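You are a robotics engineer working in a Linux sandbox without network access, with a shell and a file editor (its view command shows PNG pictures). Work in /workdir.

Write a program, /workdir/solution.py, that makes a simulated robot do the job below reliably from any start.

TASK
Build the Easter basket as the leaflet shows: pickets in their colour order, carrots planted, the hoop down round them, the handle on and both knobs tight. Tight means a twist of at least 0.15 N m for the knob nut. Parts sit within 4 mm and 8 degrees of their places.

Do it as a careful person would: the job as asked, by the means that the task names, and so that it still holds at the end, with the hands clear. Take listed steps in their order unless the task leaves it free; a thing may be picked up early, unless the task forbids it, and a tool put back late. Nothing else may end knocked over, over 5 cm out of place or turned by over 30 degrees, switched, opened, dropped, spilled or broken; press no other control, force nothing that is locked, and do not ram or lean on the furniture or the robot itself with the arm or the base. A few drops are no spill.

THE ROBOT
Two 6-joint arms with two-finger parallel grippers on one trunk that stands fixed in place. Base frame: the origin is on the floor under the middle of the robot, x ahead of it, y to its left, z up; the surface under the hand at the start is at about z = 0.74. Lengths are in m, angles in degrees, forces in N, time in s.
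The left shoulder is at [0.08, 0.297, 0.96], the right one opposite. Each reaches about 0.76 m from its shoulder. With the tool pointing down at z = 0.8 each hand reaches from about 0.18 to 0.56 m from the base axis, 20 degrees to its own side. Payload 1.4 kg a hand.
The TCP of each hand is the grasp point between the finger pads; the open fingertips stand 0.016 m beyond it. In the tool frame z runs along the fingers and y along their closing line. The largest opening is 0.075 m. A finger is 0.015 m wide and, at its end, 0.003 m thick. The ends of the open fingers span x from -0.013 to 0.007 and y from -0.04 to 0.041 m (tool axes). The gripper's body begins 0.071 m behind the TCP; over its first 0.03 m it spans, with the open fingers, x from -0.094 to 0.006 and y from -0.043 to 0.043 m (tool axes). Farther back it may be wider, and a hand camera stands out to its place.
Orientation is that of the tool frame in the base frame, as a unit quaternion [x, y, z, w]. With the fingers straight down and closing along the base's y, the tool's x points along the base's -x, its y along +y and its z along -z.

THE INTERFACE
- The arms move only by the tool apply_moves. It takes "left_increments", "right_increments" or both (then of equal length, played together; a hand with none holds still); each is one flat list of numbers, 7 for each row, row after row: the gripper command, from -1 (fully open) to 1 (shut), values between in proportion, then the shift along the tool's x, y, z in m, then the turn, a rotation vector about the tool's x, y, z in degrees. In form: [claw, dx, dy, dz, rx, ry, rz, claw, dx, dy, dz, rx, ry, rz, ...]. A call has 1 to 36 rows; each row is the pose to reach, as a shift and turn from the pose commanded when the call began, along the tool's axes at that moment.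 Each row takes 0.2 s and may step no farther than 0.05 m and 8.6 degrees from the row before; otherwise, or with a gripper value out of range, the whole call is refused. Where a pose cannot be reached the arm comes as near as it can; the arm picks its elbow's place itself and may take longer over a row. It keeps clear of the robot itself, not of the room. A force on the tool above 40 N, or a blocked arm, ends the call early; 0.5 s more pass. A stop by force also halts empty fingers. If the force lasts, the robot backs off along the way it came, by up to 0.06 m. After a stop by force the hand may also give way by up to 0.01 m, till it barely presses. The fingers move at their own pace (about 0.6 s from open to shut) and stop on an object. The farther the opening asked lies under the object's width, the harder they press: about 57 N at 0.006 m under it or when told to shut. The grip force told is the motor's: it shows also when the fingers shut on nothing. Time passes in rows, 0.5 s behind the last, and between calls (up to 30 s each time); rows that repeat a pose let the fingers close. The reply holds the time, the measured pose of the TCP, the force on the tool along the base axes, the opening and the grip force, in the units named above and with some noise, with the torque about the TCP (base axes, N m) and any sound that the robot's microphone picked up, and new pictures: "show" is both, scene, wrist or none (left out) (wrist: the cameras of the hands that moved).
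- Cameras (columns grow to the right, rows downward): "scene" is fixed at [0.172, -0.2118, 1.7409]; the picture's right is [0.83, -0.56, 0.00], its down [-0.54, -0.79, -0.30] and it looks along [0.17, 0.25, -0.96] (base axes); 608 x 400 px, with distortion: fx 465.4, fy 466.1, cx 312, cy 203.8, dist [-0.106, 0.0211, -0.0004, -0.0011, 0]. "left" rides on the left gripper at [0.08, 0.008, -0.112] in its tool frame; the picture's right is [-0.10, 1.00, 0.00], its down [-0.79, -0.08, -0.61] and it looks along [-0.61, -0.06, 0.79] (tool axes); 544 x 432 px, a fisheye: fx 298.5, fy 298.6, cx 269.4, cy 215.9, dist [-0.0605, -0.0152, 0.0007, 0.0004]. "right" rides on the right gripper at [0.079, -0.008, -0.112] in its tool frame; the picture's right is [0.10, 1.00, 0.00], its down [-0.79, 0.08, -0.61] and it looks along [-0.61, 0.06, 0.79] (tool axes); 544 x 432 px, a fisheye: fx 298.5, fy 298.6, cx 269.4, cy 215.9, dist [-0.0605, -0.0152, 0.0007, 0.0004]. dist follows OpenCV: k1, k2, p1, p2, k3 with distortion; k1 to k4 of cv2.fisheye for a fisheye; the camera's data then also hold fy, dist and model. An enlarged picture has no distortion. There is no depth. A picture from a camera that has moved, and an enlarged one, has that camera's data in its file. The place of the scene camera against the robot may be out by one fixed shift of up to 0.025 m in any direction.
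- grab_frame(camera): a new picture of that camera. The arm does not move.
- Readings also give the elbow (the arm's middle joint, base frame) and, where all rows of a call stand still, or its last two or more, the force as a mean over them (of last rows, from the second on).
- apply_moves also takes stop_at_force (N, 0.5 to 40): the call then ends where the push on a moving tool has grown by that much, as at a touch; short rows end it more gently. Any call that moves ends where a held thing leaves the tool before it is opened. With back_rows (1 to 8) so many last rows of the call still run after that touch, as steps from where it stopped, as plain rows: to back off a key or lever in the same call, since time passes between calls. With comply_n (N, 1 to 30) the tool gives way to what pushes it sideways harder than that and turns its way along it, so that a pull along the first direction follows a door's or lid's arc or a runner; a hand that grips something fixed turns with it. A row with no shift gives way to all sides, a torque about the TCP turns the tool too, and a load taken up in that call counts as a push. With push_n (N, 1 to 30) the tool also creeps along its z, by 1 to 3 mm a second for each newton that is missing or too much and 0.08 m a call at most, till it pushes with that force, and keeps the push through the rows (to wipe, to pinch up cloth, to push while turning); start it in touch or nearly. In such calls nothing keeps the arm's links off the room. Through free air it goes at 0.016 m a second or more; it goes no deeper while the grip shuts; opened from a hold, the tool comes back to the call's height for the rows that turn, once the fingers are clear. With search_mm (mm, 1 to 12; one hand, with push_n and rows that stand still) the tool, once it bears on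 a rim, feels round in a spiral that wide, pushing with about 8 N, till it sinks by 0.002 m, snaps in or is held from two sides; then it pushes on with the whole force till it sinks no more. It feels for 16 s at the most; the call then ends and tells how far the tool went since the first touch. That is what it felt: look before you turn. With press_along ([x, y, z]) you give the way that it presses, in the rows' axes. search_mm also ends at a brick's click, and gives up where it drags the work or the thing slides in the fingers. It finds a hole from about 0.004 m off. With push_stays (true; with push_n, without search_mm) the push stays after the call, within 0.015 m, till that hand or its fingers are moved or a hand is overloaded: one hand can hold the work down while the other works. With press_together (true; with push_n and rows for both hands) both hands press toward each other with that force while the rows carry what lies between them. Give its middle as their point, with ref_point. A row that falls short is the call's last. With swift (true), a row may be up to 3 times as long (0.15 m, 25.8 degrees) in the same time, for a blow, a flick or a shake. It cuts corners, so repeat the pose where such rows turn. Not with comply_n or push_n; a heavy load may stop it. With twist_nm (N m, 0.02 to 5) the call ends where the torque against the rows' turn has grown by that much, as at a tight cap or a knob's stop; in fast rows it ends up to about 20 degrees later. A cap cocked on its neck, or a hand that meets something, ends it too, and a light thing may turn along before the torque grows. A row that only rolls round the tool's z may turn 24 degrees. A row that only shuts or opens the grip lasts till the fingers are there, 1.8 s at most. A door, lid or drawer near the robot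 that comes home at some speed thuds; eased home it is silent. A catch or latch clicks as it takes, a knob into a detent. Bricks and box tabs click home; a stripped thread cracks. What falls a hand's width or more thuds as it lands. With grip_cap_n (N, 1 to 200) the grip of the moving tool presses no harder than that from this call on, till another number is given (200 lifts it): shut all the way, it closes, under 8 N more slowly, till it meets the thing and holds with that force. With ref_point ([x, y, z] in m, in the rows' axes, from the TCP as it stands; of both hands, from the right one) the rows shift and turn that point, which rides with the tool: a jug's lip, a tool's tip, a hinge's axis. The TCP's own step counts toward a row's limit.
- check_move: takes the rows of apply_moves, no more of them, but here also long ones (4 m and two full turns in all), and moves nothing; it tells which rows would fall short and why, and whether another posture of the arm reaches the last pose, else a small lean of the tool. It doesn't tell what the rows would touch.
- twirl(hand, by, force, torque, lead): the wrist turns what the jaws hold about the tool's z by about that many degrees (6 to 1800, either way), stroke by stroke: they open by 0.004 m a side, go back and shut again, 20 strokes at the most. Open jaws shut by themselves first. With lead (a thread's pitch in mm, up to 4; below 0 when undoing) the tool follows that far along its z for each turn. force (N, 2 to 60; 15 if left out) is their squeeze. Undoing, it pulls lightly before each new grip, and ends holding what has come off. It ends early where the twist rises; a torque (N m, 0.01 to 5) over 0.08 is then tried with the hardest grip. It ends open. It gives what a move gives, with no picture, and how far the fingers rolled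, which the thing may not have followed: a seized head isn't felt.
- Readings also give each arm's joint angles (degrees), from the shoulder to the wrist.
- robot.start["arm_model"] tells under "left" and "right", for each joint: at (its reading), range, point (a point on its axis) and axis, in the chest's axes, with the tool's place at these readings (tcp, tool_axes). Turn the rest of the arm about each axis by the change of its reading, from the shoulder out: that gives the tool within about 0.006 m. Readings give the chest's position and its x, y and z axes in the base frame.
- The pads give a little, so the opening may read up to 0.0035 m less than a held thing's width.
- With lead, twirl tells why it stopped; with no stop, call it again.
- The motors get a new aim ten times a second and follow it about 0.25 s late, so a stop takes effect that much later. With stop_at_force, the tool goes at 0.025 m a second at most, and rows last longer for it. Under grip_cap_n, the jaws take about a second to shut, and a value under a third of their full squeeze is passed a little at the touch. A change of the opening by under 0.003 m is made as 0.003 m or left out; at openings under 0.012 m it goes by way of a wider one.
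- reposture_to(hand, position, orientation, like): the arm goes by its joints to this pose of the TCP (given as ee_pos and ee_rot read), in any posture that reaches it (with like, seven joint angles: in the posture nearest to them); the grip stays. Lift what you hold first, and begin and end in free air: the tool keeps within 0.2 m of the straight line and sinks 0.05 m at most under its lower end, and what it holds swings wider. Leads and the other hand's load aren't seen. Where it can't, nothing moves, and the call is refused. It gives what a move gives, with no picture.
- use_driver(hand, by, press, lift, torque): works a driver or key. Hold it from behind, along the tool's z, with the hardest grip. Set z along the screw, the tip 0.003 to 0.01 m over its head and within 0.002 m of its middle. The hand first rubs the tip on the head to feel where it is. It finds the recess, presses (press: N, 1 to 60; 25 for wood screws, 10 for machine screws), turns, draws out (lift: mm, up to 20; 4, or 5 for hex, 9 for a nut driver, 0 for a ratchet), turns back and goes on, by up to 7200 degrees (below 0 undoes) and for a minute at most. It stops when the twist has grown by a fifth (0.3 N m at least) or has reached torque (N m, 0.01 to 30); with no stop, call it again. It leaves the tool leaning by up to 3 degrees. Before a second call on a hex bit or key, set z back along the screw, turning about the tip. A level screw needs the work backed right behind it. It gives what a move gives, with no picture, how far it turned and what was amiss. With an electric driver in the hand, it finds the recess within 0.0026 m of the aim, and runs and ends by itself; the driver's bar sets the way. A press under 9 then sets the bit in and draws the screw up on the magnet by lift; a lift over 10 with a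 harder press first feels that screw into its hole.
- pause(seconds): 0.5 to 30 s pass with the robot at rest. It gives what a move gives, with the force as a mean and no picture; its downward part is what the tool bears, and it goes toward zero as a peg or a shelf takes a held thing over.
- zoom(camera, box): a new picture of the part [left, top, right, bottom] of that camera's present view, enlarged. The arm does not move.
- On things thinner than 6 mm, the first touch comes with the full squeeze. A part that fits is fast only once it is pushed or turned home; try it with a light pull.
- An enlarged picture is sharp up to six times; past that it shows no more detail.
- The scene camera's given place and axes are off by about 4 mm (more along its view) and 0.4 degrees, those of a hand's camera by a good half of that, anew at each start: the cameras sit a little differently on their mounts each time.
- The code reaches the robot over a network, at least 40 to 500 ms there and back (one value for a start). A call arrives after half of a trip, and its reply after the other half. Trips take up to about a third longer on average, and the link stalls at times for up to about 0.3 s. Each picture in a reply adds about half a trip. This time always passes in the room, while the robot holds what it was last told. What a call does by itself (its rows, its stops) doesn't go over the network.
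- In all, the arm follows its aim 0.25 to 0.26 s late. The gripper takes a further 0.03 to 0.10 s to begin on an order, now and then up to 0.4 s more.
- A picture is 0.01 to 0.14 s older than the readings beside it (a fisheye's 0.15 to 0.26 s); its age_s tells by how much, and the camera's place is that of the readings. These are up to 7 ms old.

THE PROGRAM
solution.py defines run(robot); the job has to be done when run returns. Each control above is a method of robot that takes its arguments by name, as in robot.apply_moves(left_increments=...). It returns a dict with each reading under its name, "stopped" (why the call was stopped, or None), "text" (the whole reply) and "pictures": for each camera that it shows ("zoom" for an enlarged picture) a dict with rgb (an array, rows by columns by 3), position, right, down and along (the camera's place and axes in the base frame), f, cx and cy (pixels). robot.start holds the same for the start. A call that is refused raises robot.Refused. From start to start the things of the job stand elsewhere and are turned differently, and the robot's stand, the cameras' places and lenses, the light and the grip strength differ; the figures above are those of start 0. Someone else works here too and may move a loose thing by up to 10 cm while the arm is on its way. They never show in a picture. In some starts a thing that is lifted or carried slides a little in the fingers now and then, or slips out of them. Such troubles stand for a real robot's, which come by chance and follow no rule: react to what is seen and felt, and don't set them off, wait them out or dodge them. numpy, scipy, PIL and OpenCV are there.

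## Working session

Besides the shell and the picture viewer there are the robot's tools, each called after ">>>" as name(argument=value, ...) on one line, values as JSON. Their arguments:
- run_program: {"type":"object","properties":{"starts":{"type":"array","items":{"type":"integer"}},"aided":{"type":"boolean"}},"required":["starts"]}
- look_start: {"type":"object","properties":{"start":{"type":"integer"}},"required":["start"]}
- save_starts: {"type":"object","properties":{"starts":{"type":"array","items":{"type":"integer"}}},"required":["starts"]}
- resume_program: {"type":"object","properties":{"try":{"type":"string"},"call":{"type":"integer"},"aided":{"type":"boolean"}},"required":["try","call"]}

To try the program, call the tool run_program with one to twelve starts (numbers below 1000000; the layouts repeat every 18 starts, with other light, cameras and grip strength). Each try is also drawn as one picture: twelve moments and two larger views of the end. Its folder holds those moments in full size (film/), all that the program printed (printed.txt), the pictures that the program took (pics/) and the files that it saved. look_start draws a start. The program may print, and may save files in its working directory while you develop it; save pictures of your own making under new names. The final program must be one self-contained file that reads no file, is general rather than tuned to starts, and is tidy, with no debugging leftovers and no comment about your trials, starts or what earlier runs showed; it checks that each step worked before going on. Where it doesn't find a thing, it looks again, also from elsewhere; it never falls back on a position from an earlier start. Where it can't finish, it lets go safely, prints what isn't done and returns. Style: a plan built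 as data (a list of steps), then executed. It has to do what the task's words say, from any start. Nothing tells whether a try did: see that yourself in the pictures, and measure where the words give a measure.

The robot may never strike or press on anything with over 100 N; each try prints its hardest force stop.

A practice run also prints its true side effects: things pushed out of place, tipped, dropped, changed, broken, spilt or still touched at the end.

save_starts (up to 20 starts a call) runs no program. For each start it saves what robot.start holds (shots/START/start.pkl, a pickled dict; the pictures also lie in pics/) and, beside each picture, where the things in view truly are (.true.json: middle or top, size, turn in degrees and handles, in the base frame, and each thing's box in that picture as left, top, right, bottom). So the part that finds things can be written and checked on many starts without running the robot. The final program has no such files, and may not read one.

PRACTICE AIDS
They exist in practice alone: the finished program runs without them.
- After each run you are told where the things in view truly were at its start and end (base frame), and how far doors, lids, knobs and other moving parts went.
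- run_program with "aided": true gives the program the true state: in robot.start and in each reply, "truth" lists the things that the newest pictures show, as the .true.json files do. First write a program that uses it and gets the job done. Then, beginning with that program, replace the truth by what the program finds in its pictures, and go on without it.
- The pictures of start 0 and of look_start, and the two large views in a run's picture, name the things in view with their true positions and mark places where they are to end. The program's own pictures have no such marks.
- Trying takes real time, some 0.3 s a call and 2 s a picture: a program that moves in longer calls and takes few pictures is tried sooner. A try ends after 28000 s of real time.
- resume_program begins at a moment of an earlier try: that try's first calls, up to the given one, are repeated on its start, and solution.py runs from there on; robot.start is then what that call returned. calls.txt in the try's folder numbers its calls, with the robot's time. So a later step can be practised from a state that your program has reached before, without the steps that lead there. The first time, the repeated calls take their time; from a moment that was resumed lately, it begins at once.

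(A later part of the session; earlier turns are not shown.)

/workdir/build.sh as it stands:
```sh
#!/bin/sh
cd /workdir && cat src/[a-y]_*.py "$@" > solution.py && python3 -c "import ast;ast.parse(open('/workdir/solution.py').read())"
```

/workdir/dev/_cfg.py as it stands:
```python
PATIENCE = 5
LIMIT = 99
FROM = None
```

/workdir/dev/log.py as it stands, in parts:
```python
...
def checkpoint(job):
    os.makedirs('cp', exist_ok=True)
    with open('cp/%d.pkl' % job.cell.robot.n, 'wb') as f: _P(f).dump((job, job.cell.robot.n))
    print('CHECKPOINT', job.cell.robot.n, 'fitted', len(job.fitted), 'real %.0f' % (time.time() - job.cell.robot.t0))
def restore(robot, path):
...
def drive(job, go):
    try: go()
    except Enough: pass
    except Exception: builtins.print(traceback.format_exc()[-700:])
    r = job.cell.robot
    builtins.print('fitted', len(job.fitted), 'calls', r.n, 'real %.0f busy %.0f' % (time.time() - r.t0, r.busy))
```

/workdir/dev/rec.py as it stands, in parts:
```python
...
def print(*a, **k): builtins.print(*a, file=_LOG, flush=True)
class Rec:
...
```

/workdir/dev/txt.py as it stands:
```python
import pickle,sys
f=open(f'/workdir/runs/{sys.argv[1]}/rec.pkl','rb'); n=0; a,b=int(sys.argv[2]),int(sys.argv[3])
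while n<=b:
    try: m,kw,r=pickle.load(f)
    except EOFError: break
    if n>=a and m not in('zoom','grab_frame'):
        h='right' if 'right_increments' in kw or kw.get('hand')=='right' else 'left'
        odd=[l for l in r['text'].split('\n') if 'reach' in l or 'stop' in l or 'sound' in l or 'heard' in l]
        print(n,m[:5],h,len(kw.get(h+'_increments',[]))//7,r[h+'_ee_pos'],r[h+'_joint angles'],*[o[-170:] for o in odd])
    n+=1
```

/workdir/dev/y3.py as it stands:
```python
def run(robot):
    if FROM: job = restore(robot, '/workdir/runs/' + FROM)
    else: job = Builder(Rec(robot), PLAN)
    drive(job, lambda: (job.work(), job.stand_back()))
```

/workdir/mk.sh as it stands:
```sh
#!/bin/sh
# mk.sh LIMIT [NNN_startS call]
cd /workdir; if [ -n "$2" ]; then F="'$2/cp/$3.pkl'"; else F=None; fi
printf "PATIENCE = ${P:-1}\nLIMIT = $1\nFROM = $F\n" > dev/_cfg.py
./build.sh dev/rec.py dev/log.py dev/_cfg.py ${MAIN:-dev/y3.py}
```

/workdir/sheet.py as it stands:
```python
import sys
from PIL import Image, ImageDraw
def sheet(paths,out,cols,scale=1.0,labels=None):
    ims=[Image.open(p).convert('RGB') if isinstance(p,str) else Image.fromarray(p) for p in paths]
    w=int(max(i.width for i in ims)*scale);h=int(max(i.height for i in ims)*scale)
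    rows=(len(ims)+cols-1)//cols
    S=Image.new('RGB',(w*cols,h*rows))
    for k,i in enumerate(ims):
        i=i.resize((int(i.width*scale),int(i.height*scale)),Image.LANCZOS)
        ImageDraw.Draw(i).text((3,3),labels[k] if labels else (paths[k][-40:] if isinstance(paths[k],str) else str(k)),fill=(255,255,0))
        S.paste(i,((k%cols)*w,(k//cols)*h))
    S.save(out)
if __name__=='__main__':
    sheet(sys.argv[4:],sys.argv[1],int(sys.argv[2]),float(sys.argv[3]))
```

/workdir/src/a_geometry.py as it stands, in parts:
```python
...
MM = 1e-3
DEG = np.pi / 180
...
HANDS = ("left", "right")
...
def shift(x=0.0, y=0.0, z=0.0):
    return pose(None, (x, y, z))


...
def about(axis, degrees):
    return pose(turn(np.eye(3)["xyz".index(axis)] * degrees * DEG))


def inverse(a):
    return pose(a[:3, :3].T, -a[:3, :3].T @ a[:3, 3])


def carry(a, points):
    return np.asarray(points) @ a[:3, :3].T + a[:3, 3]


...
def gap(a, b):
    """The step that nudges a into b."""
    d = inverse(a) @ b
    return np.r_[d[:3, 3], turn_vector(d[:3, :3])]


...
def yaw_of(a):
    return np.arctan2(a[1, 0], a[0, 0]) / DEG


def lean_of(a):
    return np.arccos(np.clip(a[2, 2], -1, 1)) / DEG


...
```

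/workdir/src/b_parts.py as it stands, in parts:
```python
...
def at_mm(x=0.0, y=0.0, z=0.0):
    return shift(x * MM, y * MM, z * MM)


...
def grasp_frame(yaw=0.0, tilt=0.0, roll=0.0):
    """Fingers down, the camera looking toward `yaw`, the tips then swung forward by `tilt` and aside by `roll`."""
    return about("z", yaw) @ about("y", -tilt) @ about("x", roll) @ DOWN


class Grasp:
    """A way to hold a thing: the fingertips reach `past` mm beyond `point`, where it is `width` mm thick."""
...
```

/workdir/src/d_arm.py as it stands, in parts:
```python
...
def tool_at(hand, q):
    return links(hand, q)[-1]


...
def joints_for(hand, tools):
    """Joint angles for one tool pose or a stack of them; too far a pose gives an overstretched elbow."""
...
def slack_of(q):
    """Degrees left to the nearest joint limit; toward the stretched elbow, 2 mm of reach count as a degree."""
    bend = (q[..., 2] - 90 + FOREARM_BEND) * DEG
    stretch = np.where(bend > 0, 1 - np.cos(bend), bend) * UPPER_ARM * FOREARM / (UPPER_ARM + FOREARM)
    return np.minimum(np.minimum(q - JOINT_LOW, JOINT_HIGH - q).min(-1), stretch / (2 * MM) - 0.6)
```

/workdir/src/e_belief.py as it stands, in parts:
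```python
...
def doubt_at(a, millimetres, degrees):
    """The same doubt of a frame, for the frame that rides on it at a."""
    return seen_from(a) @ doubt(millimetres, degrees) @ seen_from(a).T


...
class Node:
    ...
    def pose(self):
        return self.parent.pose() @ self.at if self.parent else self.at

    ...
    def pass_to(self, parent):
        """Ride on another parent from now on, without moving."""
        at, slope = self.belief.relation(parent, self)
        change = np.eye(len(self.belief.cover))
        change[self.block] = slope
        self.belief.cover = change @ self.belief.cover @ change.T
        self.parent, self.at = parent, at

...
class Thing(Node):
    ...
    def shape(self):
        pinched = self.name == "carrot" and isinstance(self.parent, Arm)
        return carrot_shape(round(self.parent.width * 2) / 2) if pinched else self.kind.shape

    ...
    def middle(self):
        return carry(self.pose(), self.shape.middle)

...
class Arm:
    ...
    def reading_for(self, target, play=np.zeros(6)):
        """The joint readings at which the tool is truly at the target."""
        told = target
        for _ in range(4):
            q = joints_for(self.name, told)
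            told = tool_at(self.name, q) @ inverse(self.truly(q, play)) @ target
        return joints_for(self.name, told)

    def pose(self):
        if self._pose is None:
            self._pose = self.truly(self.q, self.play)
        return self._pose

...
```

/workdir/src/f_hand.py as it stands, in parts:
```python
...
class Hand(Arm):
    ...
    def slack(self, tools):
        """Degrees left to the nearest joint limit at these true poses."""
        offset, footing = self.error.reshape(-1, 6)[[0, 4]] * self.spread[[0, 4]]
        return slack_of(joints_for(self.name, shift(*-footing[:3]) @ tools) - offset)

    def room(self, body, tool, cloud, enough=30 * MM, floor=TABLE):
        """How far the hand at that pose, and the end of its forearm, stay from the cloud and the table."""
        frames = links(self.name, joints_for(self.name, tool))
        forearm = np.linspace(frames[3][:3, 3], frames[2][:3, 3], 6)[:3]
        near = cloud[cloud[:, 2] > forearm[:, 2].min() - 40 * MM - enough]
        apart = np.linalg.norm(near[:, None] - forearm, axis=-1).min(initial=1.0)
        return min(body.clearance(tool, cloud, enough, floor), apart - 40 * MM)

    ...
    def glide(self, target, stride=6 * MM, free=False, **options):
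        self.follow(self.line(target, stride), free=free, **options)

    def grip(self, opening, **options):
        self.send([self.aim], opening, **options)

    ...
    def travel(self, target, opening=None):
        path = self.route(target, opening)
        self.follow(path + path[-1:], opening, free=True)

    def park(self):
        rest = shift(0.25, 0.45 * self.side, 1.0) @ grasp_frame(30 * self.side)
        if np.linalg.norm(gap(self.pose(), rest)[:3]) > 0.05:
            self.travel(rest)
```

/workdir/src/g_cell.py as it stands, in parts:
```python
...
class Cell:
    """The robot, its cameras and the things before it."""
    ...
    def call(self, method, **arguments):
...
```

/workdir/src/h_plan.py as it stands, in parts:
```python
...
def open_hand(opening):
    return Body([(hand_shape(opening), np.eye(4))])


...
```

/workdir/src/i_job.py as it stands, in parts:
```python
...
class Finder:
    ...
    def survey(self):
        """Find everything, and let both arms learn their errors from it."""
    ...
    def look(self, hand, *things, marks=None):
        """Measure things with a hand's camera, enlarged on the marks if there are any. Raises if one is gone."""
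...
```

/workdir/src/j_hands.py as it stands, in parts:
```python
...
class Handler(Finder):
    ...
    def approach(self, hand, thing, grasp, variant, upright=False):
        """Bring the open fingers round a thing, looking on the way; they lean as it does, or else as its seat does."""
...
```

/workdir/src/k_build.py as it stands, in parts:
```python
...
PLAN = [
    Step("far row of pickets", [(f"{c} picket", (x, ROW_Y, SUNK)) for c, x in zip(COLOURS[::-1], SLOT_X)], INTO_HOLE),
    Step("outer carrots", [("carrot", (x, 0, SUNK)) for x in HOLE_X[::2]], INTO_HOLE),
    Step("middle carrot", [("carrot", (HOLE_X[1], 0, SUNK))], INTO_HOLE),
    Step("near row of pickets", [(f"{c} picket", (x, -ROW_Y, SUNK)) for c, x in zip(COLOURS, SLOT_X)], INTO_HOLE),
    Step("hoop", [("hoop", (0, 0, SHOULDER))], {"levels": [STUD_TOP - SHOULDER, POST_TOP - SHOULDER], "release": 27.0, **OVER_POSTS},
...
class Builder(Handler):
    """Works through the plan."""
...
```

View /workdir/v/a.png

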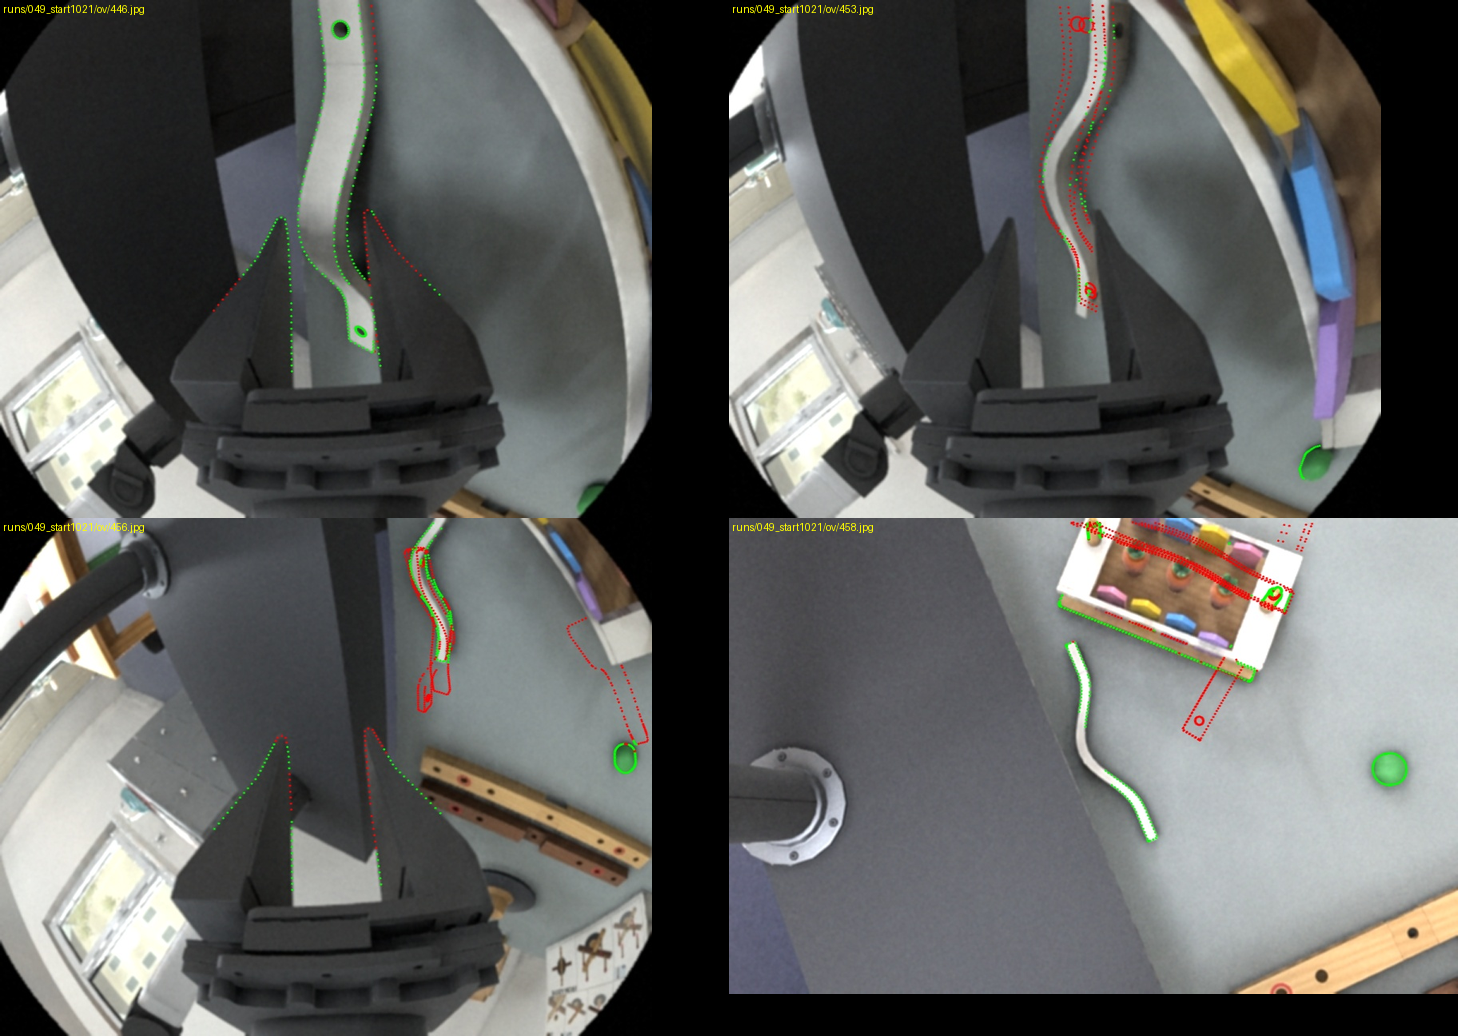

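```bash
cd /workdir && cat > dev/y6.py <<'E'
def verdict(job, hand, tools):
    rows = []
    for t in tools:
        s = gap(hand.aim, tool_at(hand.name, hand.reading_for(t)))
        rows += [1 - 32 / 37.5, *s[:3], *s[3:] / DEG]
    r = job.cell.robot.r.check_move(**{hand.name + '_increments': [float(v) for v in rows]})
    return ' | '.join(l for l in r['text'].split('\n') if l)[:230]
def go(job):
    job.survey(); checkpoint(job)
    h = job.loose[4]; print('handle', h.middle(), yaw_of(h.pose()))
    trunk = carry(job.cell.trunk.pose(), job.cell.trunk.shape.skin)
    for hand in job.hands:
        hand.travel(shift(0.33, 0.05 * hand.side, 0.97) @ grasp_frame(90 * hand.side * 0))
        job.look(hand, h); print('handle', h.middle(), yaw_of(h.pose()))
        for v in h.kind.variants:
            for tilt in (0, 20, 40):
                for roll in range(-40, 45, 5):
                    g = Grasp((0, 0, 30), grasp_frame(0, tilt, roll), 8, 18)
                    tool = h.pose() @ v @ g.at
                    if tool[0, 2] > 0.15 or hand.slack(tool) < 1: continue
                    told = tool_at(hand.name, hand.reading_for(tool))
                    print(hand.name, 'v%d' % yaw_of(v), tilt, roll, 'slack %.0f' % hand.slack(tool), 'room %.0f told %.0f' % (hand.room(open_hand(32), tool, trunk, floor=-1) / MM, hand.room(open_hand(32), told, trunk, floor=-1) / MM),
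                          verdict(job, hand, [shift(0.1, 0, 0.12) @ tool, shift(0.05, 0, 0.04) @ tool, tool]))
        hand.park()
def run(robot):
    job = Builder(Rec(robot), PLAN)
    drive(job, lambda: go(job))
E
MAIN=dev/y6.py ./mk.sh 99
```

```text
(no output)
```

>>> run_program(starts=[13], aided=true)

```text
start 13: the program ran to its end; ended at 61 s after 86 calls; force stops 0; side effects: none; picture: runs/050_start13/film.png
truly, at the start (base frame, m): basket base middle [0.513, 0.085, 0.816], turned 90.0 degrees; pink picket middle [0.422, 0.348, 0.791], turned -80.0 degrees; yellow picket middle [0.388, 0.289, 0.791], turned -80.0 degrees; blue picket middle [0.336, 0.333, 0.791], turned -80.0 degrees; lilac picket middle [0.466, 0.355, 0.791], turned -80.0 degrees; lilac picket middle [0.431, 0.296, 0.791], turned -80.0 degrees; blue picket middle [0.379, 0.34, 0.791], turned -80.0 degrees; yellow picket middle [0.345, 0.281, 0.791], turned -80.0 degrees; pink picket middle [0.475, 0.304, 0.791], turned -80.0 degrees; felt carrot middle [0.266, 0.338, 0.798], turned -102.0 degrees; felt carrot middle [0.255, 0.283, 0.798], turned -102.0 degrees; felt carrot middle [0.243, 0.228, 0.798], turned -102.0 degrees; basket hoop middle [0.302, -0.022, 0.747], turned 81.0 degrees; basket handle middle [0.191, -0.047, 0.757], turned -83.0 degrees; knob nut middle [0.376, 0.152, 0.752], turned 85.0 degrees; knob nut middle [0.417, -0.166, 0.752], turned -143.0 degrees
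truly, at the end (base frame, m): basket base middle [0.513, 0.085, 0.816], turned 90.0 degrees; pink picket middle [0.422, 0.348, 0.791], turned -80.0 degrees; yellow picket middle [0.388, 0.289, 0.791], turned -80.0 degrees; blue picket middle [0.336, 0.333, 0.791], turned -80.0 degrees; lilac picket middle [0.466, 0.355, 0.791], turned -80.0 degrees; lilac picket middle [0.431, 0.296, 0.791], turned -80.0 degrees; blue picket middle [0.379, 0.34, 0.791], turned -80.0 degrees; yellow picket middle [0.345, 0.281, 0.791], turned -80.0 degrees; pink picket middle [0.475, 0.304, 0.791], turned -80.0 degrees; felt carrot middle [0.266, 0.338, 0.798], turned -102.0 degrees; felt carrot middle [0.255, 0.283, 0.798], turned -102.0 degrees; felt carrot middle [0.243, 0.228, 0.798], turned -102.0 degrees; basket hoop middle [0.302, -0.022, 0.747], turned 81.0 degrees; basket handle middle [0.191, -0.047, 0.757], turned -83.0 degrees; knob nut middle [0.376, 0.152, 0.752], turned 85.0 degrees; knob nut middle [0.417, -0.166, 0.752], turned -143.0 degrees
fitted 0 calls 25 real 66 busy 41
```

```bash
cd /workdir && grep -E "^(left|right|handle)" runs/050_start13/log.txt | sed 's/check_move//; s/nothing moved[^|]*|//' | cut -c1-200 | head -70
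```

```text
handle [ 0.177 -0.05   0.757] -82.84445944719275
handle [ 0.178 -0.05   0.757] -82.84243339172522
left v0 0 -40 slack 25 room 13 told 13 left hand would fall short: row 1, 2, 3 (row 1: joint 4 at its end (1 is at the shoulder); short by 0.022 m and 16.0 degrees; no clear posture reaches the last p
left v0 0 -35 slack 30 room 7 told 7 left hand would fall short: row 1, 3 (row 1: joint 4 at its end (1 is at the shoulder); short by 0.023 m and 16.0 degrees; no clear posture reaches the last pose f
left v0 0 -30 slack 34 room 2 told 2 left hand would fall short: row 1, 3 (row 1: joint 4 at its end (1 is at the shoulder); short by 0.018 m and 12.0 degrees; no clear posture reaches the last pose f
left v0 0 -25 slack 37 room -3 told -1 left hand would fall short: row 1, 3 (row 1: joint 4 at its end (1 is at the shoulder); short by 0.005 m and 4.0 degrees; no clear posture reaches the last pose 
left v0 0 -20 slack 40 room -8 told -10 left hand would fall short: row 3 (row 3: the arm would meet the robot's body; short by 0.031 m and 0.0 degrees; no clear posture reaches the last pose from her
left v0 0 -15 slack 43 room -11 told -13 left hand would fall short: row 3 (row 3: the arm would meet the robot's body; short by 0.038 m and 0.0 degrees; no clear posture reaches the last pose from he
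left v0 0 -10 slack 45 room -14 told -14 left hand would fall short: row 3 (row 3: the arm would meet the robot's body; short by 0.045 m and 0.0 degrees; no clear posture reaches the last pose from he
left v0 0 -5 slack 47 room -15 told -15 left hand would fall short: row 3 (row 3: the arm would meet the robot's body; short by 0.052 m and 0.0 degrees; no clear posture reaches the last pose from her
left v0 0 0 slack 48 room -15 told -15 left hand would fall short: row 3 (row 3: the arm would meet the robot's body; short by 0.059 m and 0.0 degrees; no clear posture reaches the last pose from here
left v0 0 5 slack 49 room -15 told -15 left hand would fall short: row 3 (row 3: the arm would meet the robot's body; short by 0.066 m and 0.0 degrees; no clear posture reaches the last pose from here
left v0 20 -40 slack 44 room 9 told 11 left hand would fall short: row 3 (row 3: the arm would meet the robot's body; short by 0.025 m and 0.0 degrees; no clear posture reaches the last pose from here
left v0 20 -35 slack 48 room 4 told 6 left hand would fall short: row 3 (row 3: the arm would meet the robot's body; short by 0.026 m and 0.0 degrees; no clear posture reaches the last pose from here)
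left v0 20 -30 slack 53 room -1 told 1 left hand would fall short: row 3 (row 3: the arm would meet the robot's body; short by 0.028 m and 0.0 degrees; no clear posture reaches the last pose from here
left v0 20 -25 slack 57 room -6 told -5 left hand would fall short: row 3 (row 3: the arm would meet the robot's body; short by 0.028 m and 0.0 degrees; no clear posture reaches the last pose from her
left v0 20 -20 slack 62 room -10 told -9 left hand would fall short: row 3 (row 3: the arm would meet the robot's body; short by 0.033 m and 0.0 degrees; no clear posture reaches the last pose from he
left v0 20 -15 slack 60 room -15 told -14 left hand would fall short: row 3 (row 3: the arm would meet the robot's body; short by 0.04 m and 0.0 degrees; no clear posture reaches the last pose from he
left v0 20 -10 slack 58 room -14 told -15 left hand would fall short: row 3 (row 3: the arm would meet the robot's body; short by 0.047 m and 0.0 degrees; no clear posture reaches the last pose from h
left v0 20 -5 slack 56 room -14 told -14 left hand would fall short: row 3 (row 3: the arm would meet the robot's body; short by 0.054 m and 0.0 degrees; no clear posture reaches the last pose from he
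left v0 20 0 slack 55 room -14 told -14 left hand would fall short: row 3 (row 3: the arm would meet the robot's body; short by 0.061 m and 0.0 degrees; no clear posture reaches the last pose from her
left v0 20 5 slack 54 room -14 told -15 left hand would fall short: row 3 (row 3: the arm would meet the robot's body; short by 0.067 m and 0.0 degrees; no clear posture reaches the last pose from her
left v0 40 -40 slack 34 room 5 told 6 left hand would fall short: row 3 (row 3: the arm would meet the robot's body; short by 0.023 m and 0.0 degrees; no clear posture reaches the last pose from here)
left v0 40 -35 slack 39 room -0 told 2 left hand would fall short: row 3 (row 3: the arm would meet the robot's body; short by 0.024 m and 0.0 degrees; no clear posture reaches the last pose from here
left v0 40 -30 slack 43 room -5 told -3 left hand would fall short: row 3 (row 3: the arm would meet the robot's body; short by 0.026 m and 0.0 degrees; no clear posture reaches the last pose from her
left v0 40 -25 slack 45 room -8 told -7 left hand would fall short: row 3 (row 3: the arm would meet the robot's body; short by 0.027 m and 0.0 degrees; no clear posture reaches the last pose from her
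left v0 40 -20 slack 42 room -13 told -13 left hand would fall short: row 3 (row 3: the arm would meet the robot's body; short by 0.035 m and 0.0 degrees; no clear posture reaches the last pose from h
left v0 40 -15 slack 39 room -15 told -14 left hand would fall short: row 3 (row 3: the arm would meet the robot's body; short by 0.044 m and 0.0 degrees; no clear posture reaches the last pose from h
left v0 40 -10 slack 36 room -13 told -14 left hand would fall short: row 3 (row 3: the arm would meet the robot's body; short by 0.052 m and 1.0 degrees; no clear posture reaches the last pose from h
left v0 40 -5 slack 34 room -14 told -14 left hand would fall short: row 3 (row 3: the arm would meet the robot's body; short by 0.059 m and 1.0 degrees; no clear posture reaches the last pose from he
left v0 40 0 slack 33 room -14 told -14 left hand would fall short: row 3 (row 3: the arm would meet the robot's body; short by 0.066 m and 1.0 degrees; no clear posture reaches the last pose from her
handle [ 0.178 -0.05   0.757] -82.84033826544803
right v180 0 -5 slack 50 room -13 told -13 right hand would fall short: row 3 (row 3: the arm would meet the robot's body; short by 0.06 m and 0.0 degrees; no clear posture reaches the last pose from 
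right v180 0 0 slack 53 room -13 told -12 right hand would fall short: row 3 (row 3: the arm would meet the robot's body; short by 0.054 m and 0.0 degrees; no clear posture reaches the last pose from 
right v180 0 5 slack 54 room -13 told -12 right hand would fall short: row 3 (row 3: the arm would meet the robot's body; short by 0.047 m and 0.0 degrees; no clear posture reaches the last pose from 
right v180 0 10 slack 50 room -12 told -10 right hand would fall short: row 3 (row 3: the arm would meet the robot's body; short by 0.04 m and 0.0 degrees; no clear posture reaches the last pose from 
right v180 0 15 slack 46 room -10 told -8 right hand would fall short: row 3 (row 3: the arm would meet the robot's body; short by 0.033 m and 0.0 degrees; no clear posture reaches the last pose from 
right v180 0 20 slack 41 room -9 told -5 right hand would fall short: row 3 (row 3: the arm would meet the robot's body; short by 0.025 m and 0.0 degrees; no clear posture reaches the last pose from h
right v180 0 25 slack 37 room -9 told -4 right hand would fall short: row 3 (row 3: the arm would meet the robot's body; short by 0.025 m and 0.0 degrees; no clear posture reaches the last pose from h
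right v180 0 30 slack 32 room -6 told 2 right hand would fall short: row 1, 3 (row 1: joint 4 at its end (1 is at the shoulder); short by 0.014 m and 20.0 degrees; no clear posture reaches the last po
right v180 0 35 slack 27 room -1 told 7 right hand would fall short: row 1, 3 (row 1: joint 4 at its end (1 is at the shoulder); short by 0.029 m and 37.0 degrees; no clear posture reaches the last po
right v180 0 40 slack 21 room 3 told 12 right hand would fall short: row 1, 2, 3 (row 1: joint 4 at its end (1 is at the shoulder); short by 0.038 m and 48.0 degrees; no clear posture reaches the last
right v180 20 -10 slack 29 room -15 told -14 right hand would fall short: row 3 (row 3: the arm would meet the robot's body; short by 0.062 m and 0.0 degrees; no clear posture reaches the last pose fr
right v180 20 -5 slack 31 room -15 told -15 right hand would fall short: row 3 (row 3: the arm would meet the robot's body; short by 0.055 m and 0.0 degrees; no clear posture reaches the last pose fro
right v180 20 0 slack 35 room -15 told -15 right hand would fall short: row 3 (row 3: the arm would meet the robot's body; short by 0.048 m and 0.0 degrees; no clear posture reaches the last pose from
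right v180 20 5 slack 38 room -15 told -15 right hand would fall short: row 3 (row 3: the arm would meet the robot's body; short by 0.04 m and 0.0 degrees; no clear posture reaches the last pose from 
right v180 20 10 slack 42 room -14 told -13 right hand would fall short: row 3 (row 3: the arm would meet the robot's body; short by 0.032 m and 0.0 degrees; no clear posture reaches the last pose fro
right v180 20 15 slack 46 room -15 told -10 right hand would fall short: row 3 (row 3: the arm would meet the robot's body; short by 0.026 m and 0.0 degrees; no clear posture reaches the last pose fro
right v180 20 20 slack 50 room -12 told -9 right hand would fall short: row 3 (row 3: the arm would meet the robot's body; short by 0.024 m and 0.0 degrees; no clear posture reaches the last pose from
right v180 20 25 slack 53 room -7 told -5 right hand would fall short: row 3 (row 3: the arm would meet the robot's body; short by 0.023 m and 0.0 degrees; no clear posture reaches the last pose from 
right v180 20 30 slack 47 room -8 told -0 right hand would fall short: row 3 (row 3: the arm would meet the robot's body; short by 0.02 m and 0.0 degrees; no clear posture reaches the last pose from h
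right v180 20 35 slack 40 room -7 told 4 right hand would fall short: row 3 (row 3: the arm would meet the robot's body; short by 0.019 m and 0.0 degrees; no clear posture reaches the last pose from h
right v180 20 40 slack 33 room -2 told 9 right hand would fall short: row 1, 3 (row 1: joint 4 at its end (1 is at the shoulder); short by 0.012 m and 17.0 degrees; no clear posture reaches the last p
right v180 40 -10 slack 12 room -18 told -16 right hand would fall short: row 3 (row 3: the arm would meet the robot's body; short by 0.06 m and 0.0 degrees; no clear posture reaches the last pose fro
right v180 40 -5 slack 15 room -18 told -15 right hand would fall short: row 3 (row 3: the arm would meet the robot's body; short by 0.052 m and 0.0 degrees; no clear posture reaches the last pose fro
right v180 40 0 slack 18 room -17 told -15 right hand would fall short: row 3 (row 3: the arm would meet the robot's body; short by 0.044 m and 0.0 degrees; no clear posture reaches the last pose from
right v180 40 5 slack 22 room -14 told -15 right hand would fall short: row 3 (row 3: the arm would meet the robot's body; short by 0.036 m and 0.0 degrees; no clear posture reaches the last pose from
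right v180 40 10 slack 27 room -13 told -13 right hand would fall short: row 3 (row 3: the arm would meet the robot's body; short by 0.028 m and 0.0 degrees; no clear posture reaches the last pose fro
right v180 40 15 slack 32 room -15 told -8 right hand would fall short: row 3 (row 3: the arm would meet the robot's body; short by 0.023 m and 0.0 degrees; no clear posture reaches the last pose from
right v180 40 20 slack 37 room -7 told -7 right hand would fall short: row 3 (row 3: the arm would meet the robot's body; short by 0.021 m and 0.0 degrees; no clear posture reaches the last pose from 
right v180 40 25 slack 40 room -7 told -1 right hand would fall short: row 3 (row 3: the arm would meet the robot's body; short by 0.019 m and 0.0 degrees; no clear posture reaches the last pose from 
right v180 40 30 slack 38 room -7 told 4 right hand would fall short: row 3 (row 3: the arm would meet the robot's body; short by 0.017 m and 0.0 degrees; no clear posture reaches the last pose from h
right v180 40 35 slack 37 room -2 told 6 right hand would fall short: row 3 (row 3: the arm would meet the robot's body; short by 0.016 m and 0.0 degrees; no clear posture reaches the last pose from h
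right v180 40 40 slack 36 room 2 told 11 right hand would fall short: row 1, 3 (row 1: joint 4 at its end (1 is at the shoulder); short by 0.003 m and 6.0 degrees; no clear posture reaches the last po
```

```bash
cd /workdir && cat > dev/y6.py <<'E'
def go(job):
    h = job.loose[4]; hand = job.hands[0]; v = h.kind.variants[0]
    g = Grasp((0, 0, 30), grasp_frame(0, 0, -40), 8, 18, rough=True)
    job.approach(hand, h, g, v)
    job.look(hand, h)
    hand.glide(h.pose() @ v @ g.at, 2 * MM)
    def see(tag):
        view = job.cell.view('left'); spread = doubt_at(inverse(hand.pose()) @ h.pose(), 3, (20, 3, 3))
        fit = job.cell.fit(view, h, h.shape, doubt_at(at_mm(z=-30), 3, (15, 3, 3)))
        now = job.cell.cameras['left'].pose() @ fit.place
        print('SEE', tag, 'lean %.0f' % lean_of(now), 'share %.2f' % fit.share, carry(now, (0, 0, 0.03)), 'w', hand.width, hand.squeeze, [(t['centre'], t['tilt']) for t in job.cell.robot.truth if 'handle' in t['name']])
    for o in (23, 19, 16):
        hand.grip(o); see('open %d' % o)
    job.cell.call('pause', seconds=5); see('5 s')
    h.pass_to(hand)
    start = hand.pose()
    hand.glide(shift(0.004, 0, 0.012) @ start, 2 * MM); see('lifted')
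    job.cell.call('pause', seconds=10); see('10 s')
    hand.glide(shift(0.02, 0, 0.02) @ start, 4 * MM); see('moved')
    hand.grip(13); see('13')
    job.cell.call('pause', seconds=10); see('10 s')
    hand.grip(0); see('shut')
    job.cell.call('pause', seconds=5); see('5 s')
def run(robot):
    job = restore(robot, '/workdir/runs/' + FROM)
    drive(job, lambda: go(job))
E
ls runs/050_start13/cp; MAIN=dev/y6.py ./mk.sh 99 050_start13 $(ls runs/050_start13/cp | sed 's/.pkl//')
```

```text
19.pkl
```

>>> resume_program(try="050_start13", call=19, aided=true)

```text
start 13: the program ran to its end; ended at 51 s after 14 calls; force stops 0; side effects: none; picture: runs/051_start13/film.png
truly, at the start (base frame, m): basket base middle [0.513, 0.085, 0.816], turned 90.0 degrees; pink picket middle [0.422, 0.348, 0.791], turned -80.0 degrees; yellow picket middle [0.388, 0.289, 0.791], turned -80.0 degrees; blue picket middle [0.336, 0.333, 0.791], turned -80.0 degrees; lilac picket middle [0.466, 0.355, 0.791], turned -80.0 degrees; lilac picket middle [0.431, 0.296, 0.791], turned -80.0 degrees; blue picket middle [0.379, 0.34, 0.791], turned -80.0 degrees; yellow picket middle [0.345, 0.281, 0.791], turned -80.0 degrees; pink picket middle [0.475, 0.304, 0.791], turned -80.0 degrees; felt carrot middle [0.266, 0.338, 0.798], turned -102.0 degrees; felt carrot middle [0.255, 0.283, 0.798], turned -102.0 degrees; felt carrot middle [0.243, 0.228, 0.798], turned -102.0 degrees; basket hoop middle [0.302, -0.022, 0.747], turned 81.0 degrees; basket handle middle [0.191, -0.047, 0.757], turned -83.0 degrees; knob nut middle [0.376, 0.152, 0.752], turned 85.0 degrees; knob nut middle [0.417, -0.166, 0.752], turned -143.0 degrees
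truly, at the end (base frame, m): basket base middle [0.513, 0.085, 0.816], turned 90.0 degrees; pink picket middle [0.422, 0.348, 0.791], turned -80.0 degrees; yellow picket middle [0.388, 0.289, 0.791], turned -80.0 degrees; blue picket middle [0.336, 0.333, 0.791], turned -80.0 degrees; lilac picket middle [0.466, 0.355, 0.791], turned -80.0 degrees; lilac picket middle [0.431, 0.296, 0.791], turned -80.0 degrees; blue picket middle [0.379, 0.34, 0.791], turned -80.0 degrees; yellow picket middle [0.345, 0.281, 0.791], turned -80.0 degrees; pink picket middle [0.475, 0.304, 0.791], turned -80.0 degrees; felt carrot middle [0.266, 0.338, 0.798], turned -102.0 degrees; felt carrot middle [0.255, 0.283, 0.798], turned -102.0 degrees; felt carrot middle [0.243, 0.228, 0.798], turned -102.0 degrees; basket hoop middle [0.302, -0.022, 0.747], turned 81.0 degrees; basket handle middle [0.193, -0.044, 0.749], turned -96.0 degrees; knob nut middle [0.376, 0.152, 0.752], turned 85.0 degrees; knob nut middle [0.417, -0.166, 0.752], turned -143.0 degrees
y: go()
         ~~^^
  File "solution.py", line 2375, in <lambda>
    drive(job, lambda: go(job))
                       ~~^^^^^
  File "solution.py", line 2362, in go
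    hand.grip(o); see('open %d' % o)
    ~~~~~~~~~^^^
  File "solution.py", line 2282, in new
    out = old(self, *a, **k)
  File "solution.py", line 1138, in grip
    self.send([self.aim], opening, **options)
    ~~~~~~~~~^^^^^^^^^^^^^^^^^^^^^^^^^^^^^^^^
  File "solution.py", line 1099, in send
    raise Stopped(f"the {self.name} arm stopped: {reply['stopped'] or 'it fell short'}")
<run_path>.Stopped: the left arm stopped: stopped in row 1 (left hand): the held thing left the tool; the commanded pose is now the measured one

fitted 0 calls 33 real 22 busy 21
```

```bash
cd /workdir && grep -E "SEE|grip|glide" runs/051_start13/log.txt | cut -c1-200; python3 dev/txt.py 051_start13 9 14 | cut -c1-250; ls runs/051_start13/ov runs/051_start13/film;  R=runs/051_start13/ov; python3 sheet.py v/a.png 2 0.9 $(ls $R/*.jpg | tail -2)
```

```text
[22] t40 l glide z63.0 err [-0.2  1.   0.4  0.3  0.1 -0.4] F [ 4.4 -4.3 -1.5] M [-0.03 -0.06 -0.03] w 31.6 0.1
[24] t43 l glide z50.0 err [-0.1  0.1  0.9  0.2 -0.1 -0.4] F [ 1.9 -1.3 -0.2] M [ 0.02 -0.04 -0.01] w 31.6 0.0
[26] t45 l glide z36.2 err [-0.5  1.5 -1.9  0.3  0.1 -0.2] F [ 0.9 -0.6 -0.5] M [ 0.06  0.02 -0.06] w 31.6 0.1
[28] t46 l glide z36.2 err [ 1.  -0.5 -2.  -0.  -0.2  0. ] F [ 1.6 -1.6 -1.7] M [-0.04  0.01 -0.04] w 31.6 0.0
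[29] t47 l grip 23  F [ 1.7 -1.9 -1.9] M [ 0.02  0.02 -0.03] w 22.6 0.0
SEE open 23 lean 0 share 0.97 [ 0.179 -0.05   0.771] w 22.599999999999998 0.0 [([0.191, -0.047, 0.757], 0)]
[31] t49 l grip 19  F [ 0.2 -0.3 -1.3] M [-0.03  0.04 -0.03] w 19.6 4.4
SEE open 19 lean 1 share 0.98 [ 0.18  -0.05   0.771] w 19.599999999999998 4.4 [([0.191, -0.047, 0.757], 2)]
9 apply left 2 [0.1824, -0.062, 0.7712] [59.0, 58.5, 0.0, 74.3, 61.7, 53.5, -29.4]
10 apply left 1 [0.183, -0.0633, 0.7736] [59.0, 58.1, 0.0, 74.3, 61.6, 53.5, -29.4]
12 apply left 1 [0.1826, -0.0633, 0.7739] [59.0, 58.1, 0.0, 74.3, 61.7, 53.5, -29.3]
14 apply left 1 [0.1818, -0.0632, 0.7767] [59.0, 58.1, 0.0, 73.9, 62.5, 53.2, -29.4] stopped in row 1 (left hand): the held thing left the tool; the commanded pose is now the measured one
runs/051_start13/film:
00_0s.png
01_5s.png
02_11s.png
03_11s.png
04_17s.png
05_23s.png
06_29s.png
07_39s.png
08_45s.png
09_45s.png
10_51s.png
11_51s.png

runs/051_start13/ov:
021.jpg
023.jpg
025.jpg
027.jpg
030.jpg
032.jpg
```

View /workdir/v/a.png

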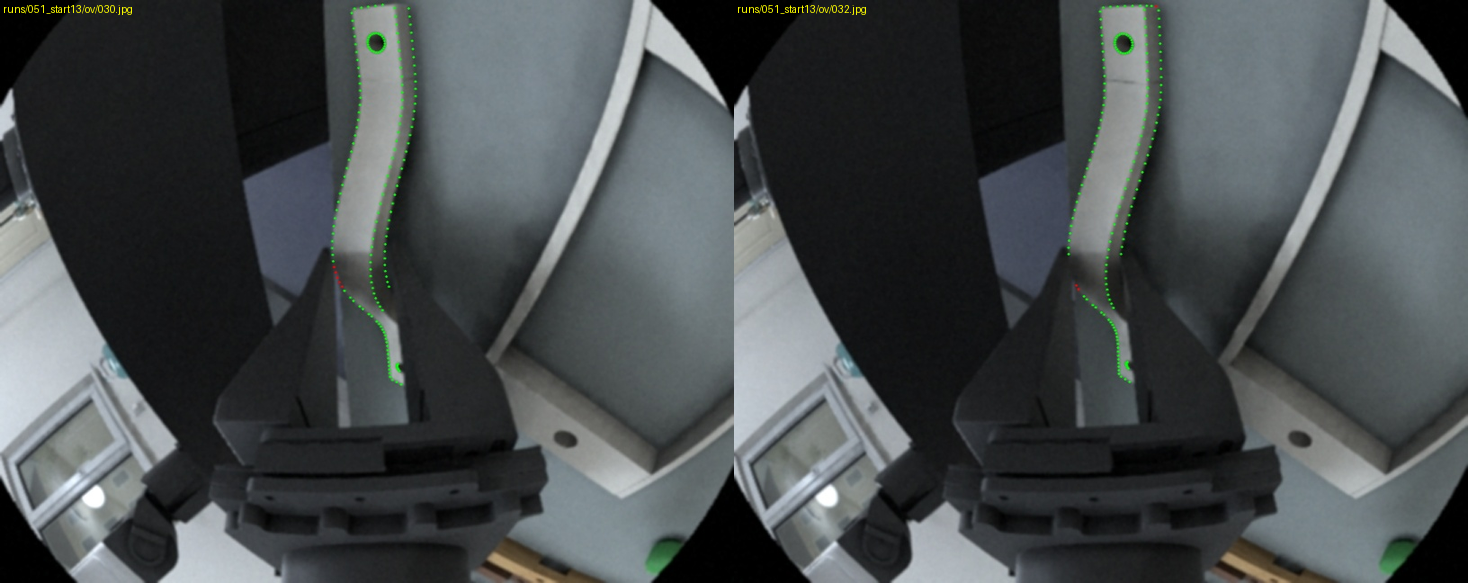

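```bash
cd /workdir && sed -i 's/grasp_frame(0, 0, -40), 8, 18, rough=True)/grasp_frame(0, 0, -40), 16, 18, rough=True, spare=11)/' dev/y6.py && MAIN=dev/y6.py ./mk.sh 99 050_start13 19
```

```text
(no output)
```

>>> resume_program(try="050_start13", call=19, aided=true)

```text
start 13: the program ran to its end; ended at 40 s after 2 calls; force stops 0; side effects: none; picture: runs/052_start13/film.png
truly, at the start (base frame, m): basket base middle [0.513, 0.085, 0.816], turned 90.0 degrees; pink picket middle [0.422, 0.348, 0.791], turned -80.0 degrees; yellow picket middle [0.388, 0.289, 0.791], turned -80.0 degrees; blue picket middle [0.336, 0.333, 0.791], turned -80.0 degrees; lilac picket middle [0.466, 0.355, 0.791], turned -80.0 degrees; lilac picket middle [0.431, 0.296, 0.791], turned -80.0 degrees; blue picket middle [0.379, 0.34, 0.791], turned -80.0 degrees; yellow picket middle [0.345, 0.281, 0.791], turned -80.0 degrees; pink picket middle [0.475, 0.304, 0.791], turned -80.0 degrees; felt carrot middle [0.266, 0.338, 0.798], turned -102.0 degrees; felt carrot middle [0.255, 0.283, 0.798], turned -102.0 degrees; felt carrot middle [0.243, 0.228, 0.798], turned -102.0 degrees; basket hoop middle [0.302, -0.022, 0.747], turned 81.0 degrees; basket handle middle [0.191, -0.047, 0.757], turned -83.0 degrees; knob nut middle [0.376, 0.152, 0.752], turned 85.0 degrees; knob nut middle [0.417, -0.166, 0.752], turned -143.0 degrees
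truly, at the end (base frame, m): basket base middle [0.513, 0.085, 0.816], turned 90.0 degrees; pink picket middle [0.422, 0.348, 0.791], turned -80.0 degrees; yellow picket middle [0.388, 0.289, 0.791], turned -80.0 degrees; blue picket middle [0.336, 0.333, 0.791], turned -80.0 degrees; lilac picket middle [0.466, 0.355, 0.791], turned -80.0 degrees; lilac picket middle [0.431, 0.296, 0.791], turned -80.0 degrees; blue picket middle [0.379, 0.34, 0.791], turned -80.0 degrees; yellow picket middle [0.345, 0.281, 0.791], turned -80.0 degrees; pink picket middle [0.475, 0.304, 0.791], turned -80.0 degrees; felt carrot middle [0.266, 0.338, 0.798], turned -102.0 degrees; felt carrot middle [0.255, 0.283, 0.798], turned -102.0 degrees; felt carrot middle [0.243, 0.228, 0.798], turned -102.0 degrees; basket hoop middle [0.302, -0.022, 0.747], turned 81.0 degrees; basket handle middle [0.191, -0.047, 0.757], turned -83.0 degrees; knob nut middle [0.376, 0.152, 0.752], turned 85.0 degrees; knob nut middle [0.417, -0.166, 0.752], turned -143.0 degrees
 out = old(self, *a, **k)
  File "solution.py", line 1727, in approach
    hand.travel(tool(grasp.approach), grasp.open)
    ~~~~~~~~~~~^^^^^^^^^^^^^^^^^^^^^^^^^^^^^^^^^^
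  File "solution.py", line 2282, in new
    out = old(self, *a, **k)
  File "solution.py", line 1197, in travel
    self.follow(path + path[-1:], opening, free=True)
    ~~~~~~~~~~~^^^^^^^^^^^^^^^^^^^^^^^^^^^^^^^^^^^^^^
  File "solution.py", line 1111, in follow
    self.send(aims, opening, **options)
    ~~~~~~~~~^^^^^^^^^^^^^^^^^^^^^^^^^^
  File "solution.py", line 1099, in send
    raise Stopped(f"the {self.name} arm stopped: {reply['stopped'] or 'it fell short'}")
<run_path>.Stopped: the left arm stopped: it fell short

fitted 0 calls 21 real 6 busy 6
```

```bash
cd /workdir && grep -E "SEE|grip|glide" runs/052_start13/log.txt | cut -c1-200
```

```text
(no output)
```

```bash
cd /workdir && cat runs/052_start13/log.txt | cut -c1-300; python3 dev/txt.py 052_start13 0 3 | cut -c1-300; grep -n "trunk\|shelf" dev/*.py | cut -c1-160 | head -20
```

```text
0 start left 0 [0.2619, 0.4606, 1.0012] [-37.1, 1.6, 0.0, 97.4, 75.6, 90.7, -6.0]
1 apply left 29 [0.2081, -0.0596, 0.7938] [56.2, 58.0, 0.0, 69.1, 67.8, 54.9, -31.4] left hand out of reach, approached as far as the arm can: row 28 (row 28: the arm would meet the robot's body; short by 0.005 m and 1.0 degrees)
2 repos left 0 [0.2088, -0.0597, 0.7944] [56.1, 58.0, 0.0, 69.1, 67.9, 54.9, -31.4]
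dev/h5.py:3:def trunk(fx,top,r):
dev/h5.py:9:    C=trunk(fx,top,r)
```

```bash
cd /workdir && cat dev/h5.py | head -30; cat > dev/y6.py <<'E'
import re
def run(robot):
    cell = Cell(robot); rng = np.random.default_rng(0); out = []; t0 = time.time()
    for hand in cell.hands.values(): hand.park()
    while len(out) < 900 and time.time() - t0 < 400:
        hand = cell.hands[HANDS[rng.integers(2)]]
        f = grasp_frame(rng.uniform(-180, 180), rng.uniform(-40, 75)) @ about('x', rng.uniform(-65, 65) * (rng.random() < 0.6))
        y, z = rng.uniform(-0.2, 0.4) * hand.side, rng.choice([rng.uniform(0.75, 0.84), rng.uniform(0.75, 1.05)])
        xs = np.arange(0.40, 0.10, -0.01)
        tools = np.array([shift(x, y, z) @ f for x in xs])
        ok = slack_of(joints_for(hand.name, tools)) > 3
        trunk = carry(cell.trunk.pose(), cell.trunk.shape.skin)
        room = np.array([hand.room(open_hand(75), t, trunk, 0.08, floor=-1) for t in tools])
        good = np.flatnonzero(ok & (room > 0.045))
        if not len(good): continue
        i = good[np.argmax(np.diff(np.r_[good, 99]) > 1)]; j = i
        while j + 1 < len(xs) and ok[j + 1]: j += 1
        if j - i < 4 or room[i:j + 1].min() > 0.02: continue
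        q1 = joints_for(hand.name, tools[i]); qm = joints_for(hand.name, shift(0.38, 0.2 * hand.side, 0.98) @ grasp_frame(0, 20))
        path = [tool_at(hand.name, q) for q in list(np.linspace(hand.q, qm, 4)[1:]) + list(np.linspace(qm, q1, 12)[1:])] + [tools[j]]
        opening = rng.choice([20, 75]); rows = []
        for t in path:
            s = gap(hand.aim, t); rows += [1 - opening / 37.5, *s[:3], *s[3:] / DEG]
        try: text = robot.check_move(**{hand.name + '_increments': [float(v) for v in rows]})['text']
        except robot.Refused as e: continue
        out.append((hand.name, tools[i], tools[j], opening, len(path), text))
    pickle.dump(out, open('probe.pkl', 'wb')); builtins.print(len(out), time.time() - t0)
E
MAIN=dev/y6.py ./mk.sh 99
```

```text
from dv import *
rows=np.load('dev/probe.npy'); B=Body([(hand_shape(45),np.eye(4))])
def trunk(fx,top,r):
    ys=np.arange(-.5,.5,.008)
    a=block((fx,),ys,np.arange(top,.74,-.008)); b=block(np.arange(fx,0,-.008),ys,(top,))
    c=np.vstack([ring(r,z,.06,y,48) for z in np.arange(.88,1.04,.008) for y in(-.3,.3)])
    return np.vstack([a,b,c])
for fx,top,r in ((.165,.88,.06),(.17,.885,.065),(.175,.89,.07)):
    C=trunk(fx,top,r)
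    cl=np.array([B.clearance(shift(x,y,z)@grasp_frame(yaw,tilt),C,.05,floor=0) for y,z,yaw,tilt,x,h in rows])/MM
    hit=rows[:,5]==1
    print(fx,top,r,'at limit',np.percentile(cl[hit],[5,25,50,75,90,95,100]).round(1),'free',np.percentile(cl[~hit],[0,5,25,50]).round(1))
for r,c in zip(rows[hit],cl[hit]):
    if c>4:
        T=shift(r[4],r[0],r[1])@grasp_frame(r[2],r[3]); print(r[:5].round(3),round(c),carry(T,hand_shape(45).solids[-1].middle).round(3),joints_for('right',T).round())
```

>>> run_program(starts=[13], aided=true)

```text
start 13: the program crashed; ended at 3 s after 1 calls; force stops 0; side effects: none; picture: runs/053_start13/film.png
truly, at the start (base frame, m): basket base middle [0.513, 0.085, 0.816], turned 90.0 degrees; pink picket middle [0.422, 0.348, 0.791], turned -80.0 degrees; yellow picket middle [0.388, 0.289, 0.791], turned -80.0 degrees; blue picket middle [0.336, 0.333, 0.791], turned -80.0 degrees; lilac picket middle [0.466, 0.355, 0.791], turned -80.0 degrees; lilac picket middle [0.431, 0.296, 0.791], turned -80.0 degrees; blue picket middle [0.379, 0.34, 0.791], turned -80.0 degrees; yellow picket middle [0.345, 0.281, 0.791], turned -80.0 degrees; pink picket middle [0.475, 0.304, 0.791], turned -80.0 degrees; felt carrot middle [0.266, 0.338, 0.798], turned -102.0 degrees; felt carrot middle [0.255, 0.283, 0.798], turned -102.0 degrees; felt carrot middle [0.243, 0.228, 0.798], turned -102.0 degrees; basket hoop middle [0.302, -0.022, 0.747], turned 81.0 degrees; basket handle middle [0.191, -0.047, 0.757], turned -83.0 degrees; knob nut middle [0.376, 0.152, 0.752], turned 85.0 degrees; knob nut middle [0.417, -0.166, 0.752], turned -143.0 degrees
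truly, at the end (base frame, m): basket base middle [0.513, 0.085, 0.816], turned 90.0 degrees; pink picket middle [0.422, 0.348, 0.791], turned -80.0 degrees; yellow picket middle [0.388, 0.289, 0.791], turned -80.0 degrees; blue picket middle [0.336, 0.333, 0.791], turned -80.0 degrees; lilac picket middle [0.466, 0.355, 0.791], turned -80.0 degrees; lilac picket middle [0.431, 0.296, 0.791], turned -80.0 degrees; blue picket middle [0.379, 0.34, 0.791], turned -80.0 degrees; yellow picket middle [0.345, 0.281, 0.791], turned -80.0 degrees; pink picket middle [0.475, 0.304, 0.791], turned -80.0 degrees; felt carrot middle [0.266, 0.338, 0.798], turned -102.0 degrees; felt carrot middle [0.255, 0.283, 0.798], turned -102.0 degrees; felt carrot middle [0.243, 0.228, 0.798], turned -102.0 degrees; basket hoop middle [0.302, -0.022, 0.747], turned 81.0 degrees; basket handle middle [0.191, -0.047, 0.757], turned -83.0 degrees; knob nut middle [0.376, 0.152, 0.752], turned 85.0 degrees; knob nut middle [0.417, -0.166, 0.752], turned -143.0 degrees
Traceback (most recent call last):
  File "solution.py", line 2353, in run
    for hand in cell.hands.values(): hand.park()
                                     ~~~~~~~~~^^
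  File "solution.py", line 1202, in park
    self.travel(rest)
    ~~~~~~~~~~~^^^^^^
  File "solution.py", line 2283, in new
    if after: after(self, *a, **k)
              ~~~~~^^^^^^^^^^^^^^^
  File "solution.py", line 2290, in <lambda>
    _wrap(Hand, 'travel', after=lambda h, t, *a, **k: status(h, 'travel %s' % t[:3, 3].round(3), t))
                                                      ~~~~~~^^^^^^^^^^^^^^^^^^^^^^^^^^^^^^^^^^^^^^^
  File "solution.py", line 2277, in status
    print('[%d] t%.0f' % (hand.cell.robot.n, r['clock']), hand.name[0], tag, e, 'F', hand.force, 'M', hand.moment, 'w %.1f' % hand.width, hand.squeeze)
                                             ~^^^^^^^^^
TypeError: 'function' object is not subscriptable
```

```bash
cd /workdir && sed -i 's/cell = Cell(robot); rng/cell = Cell(Rec(robot)); rng/' dev/y6.py && MAIN=dev/y6.py ./mk.sh 99
```

```text
(no output)
```

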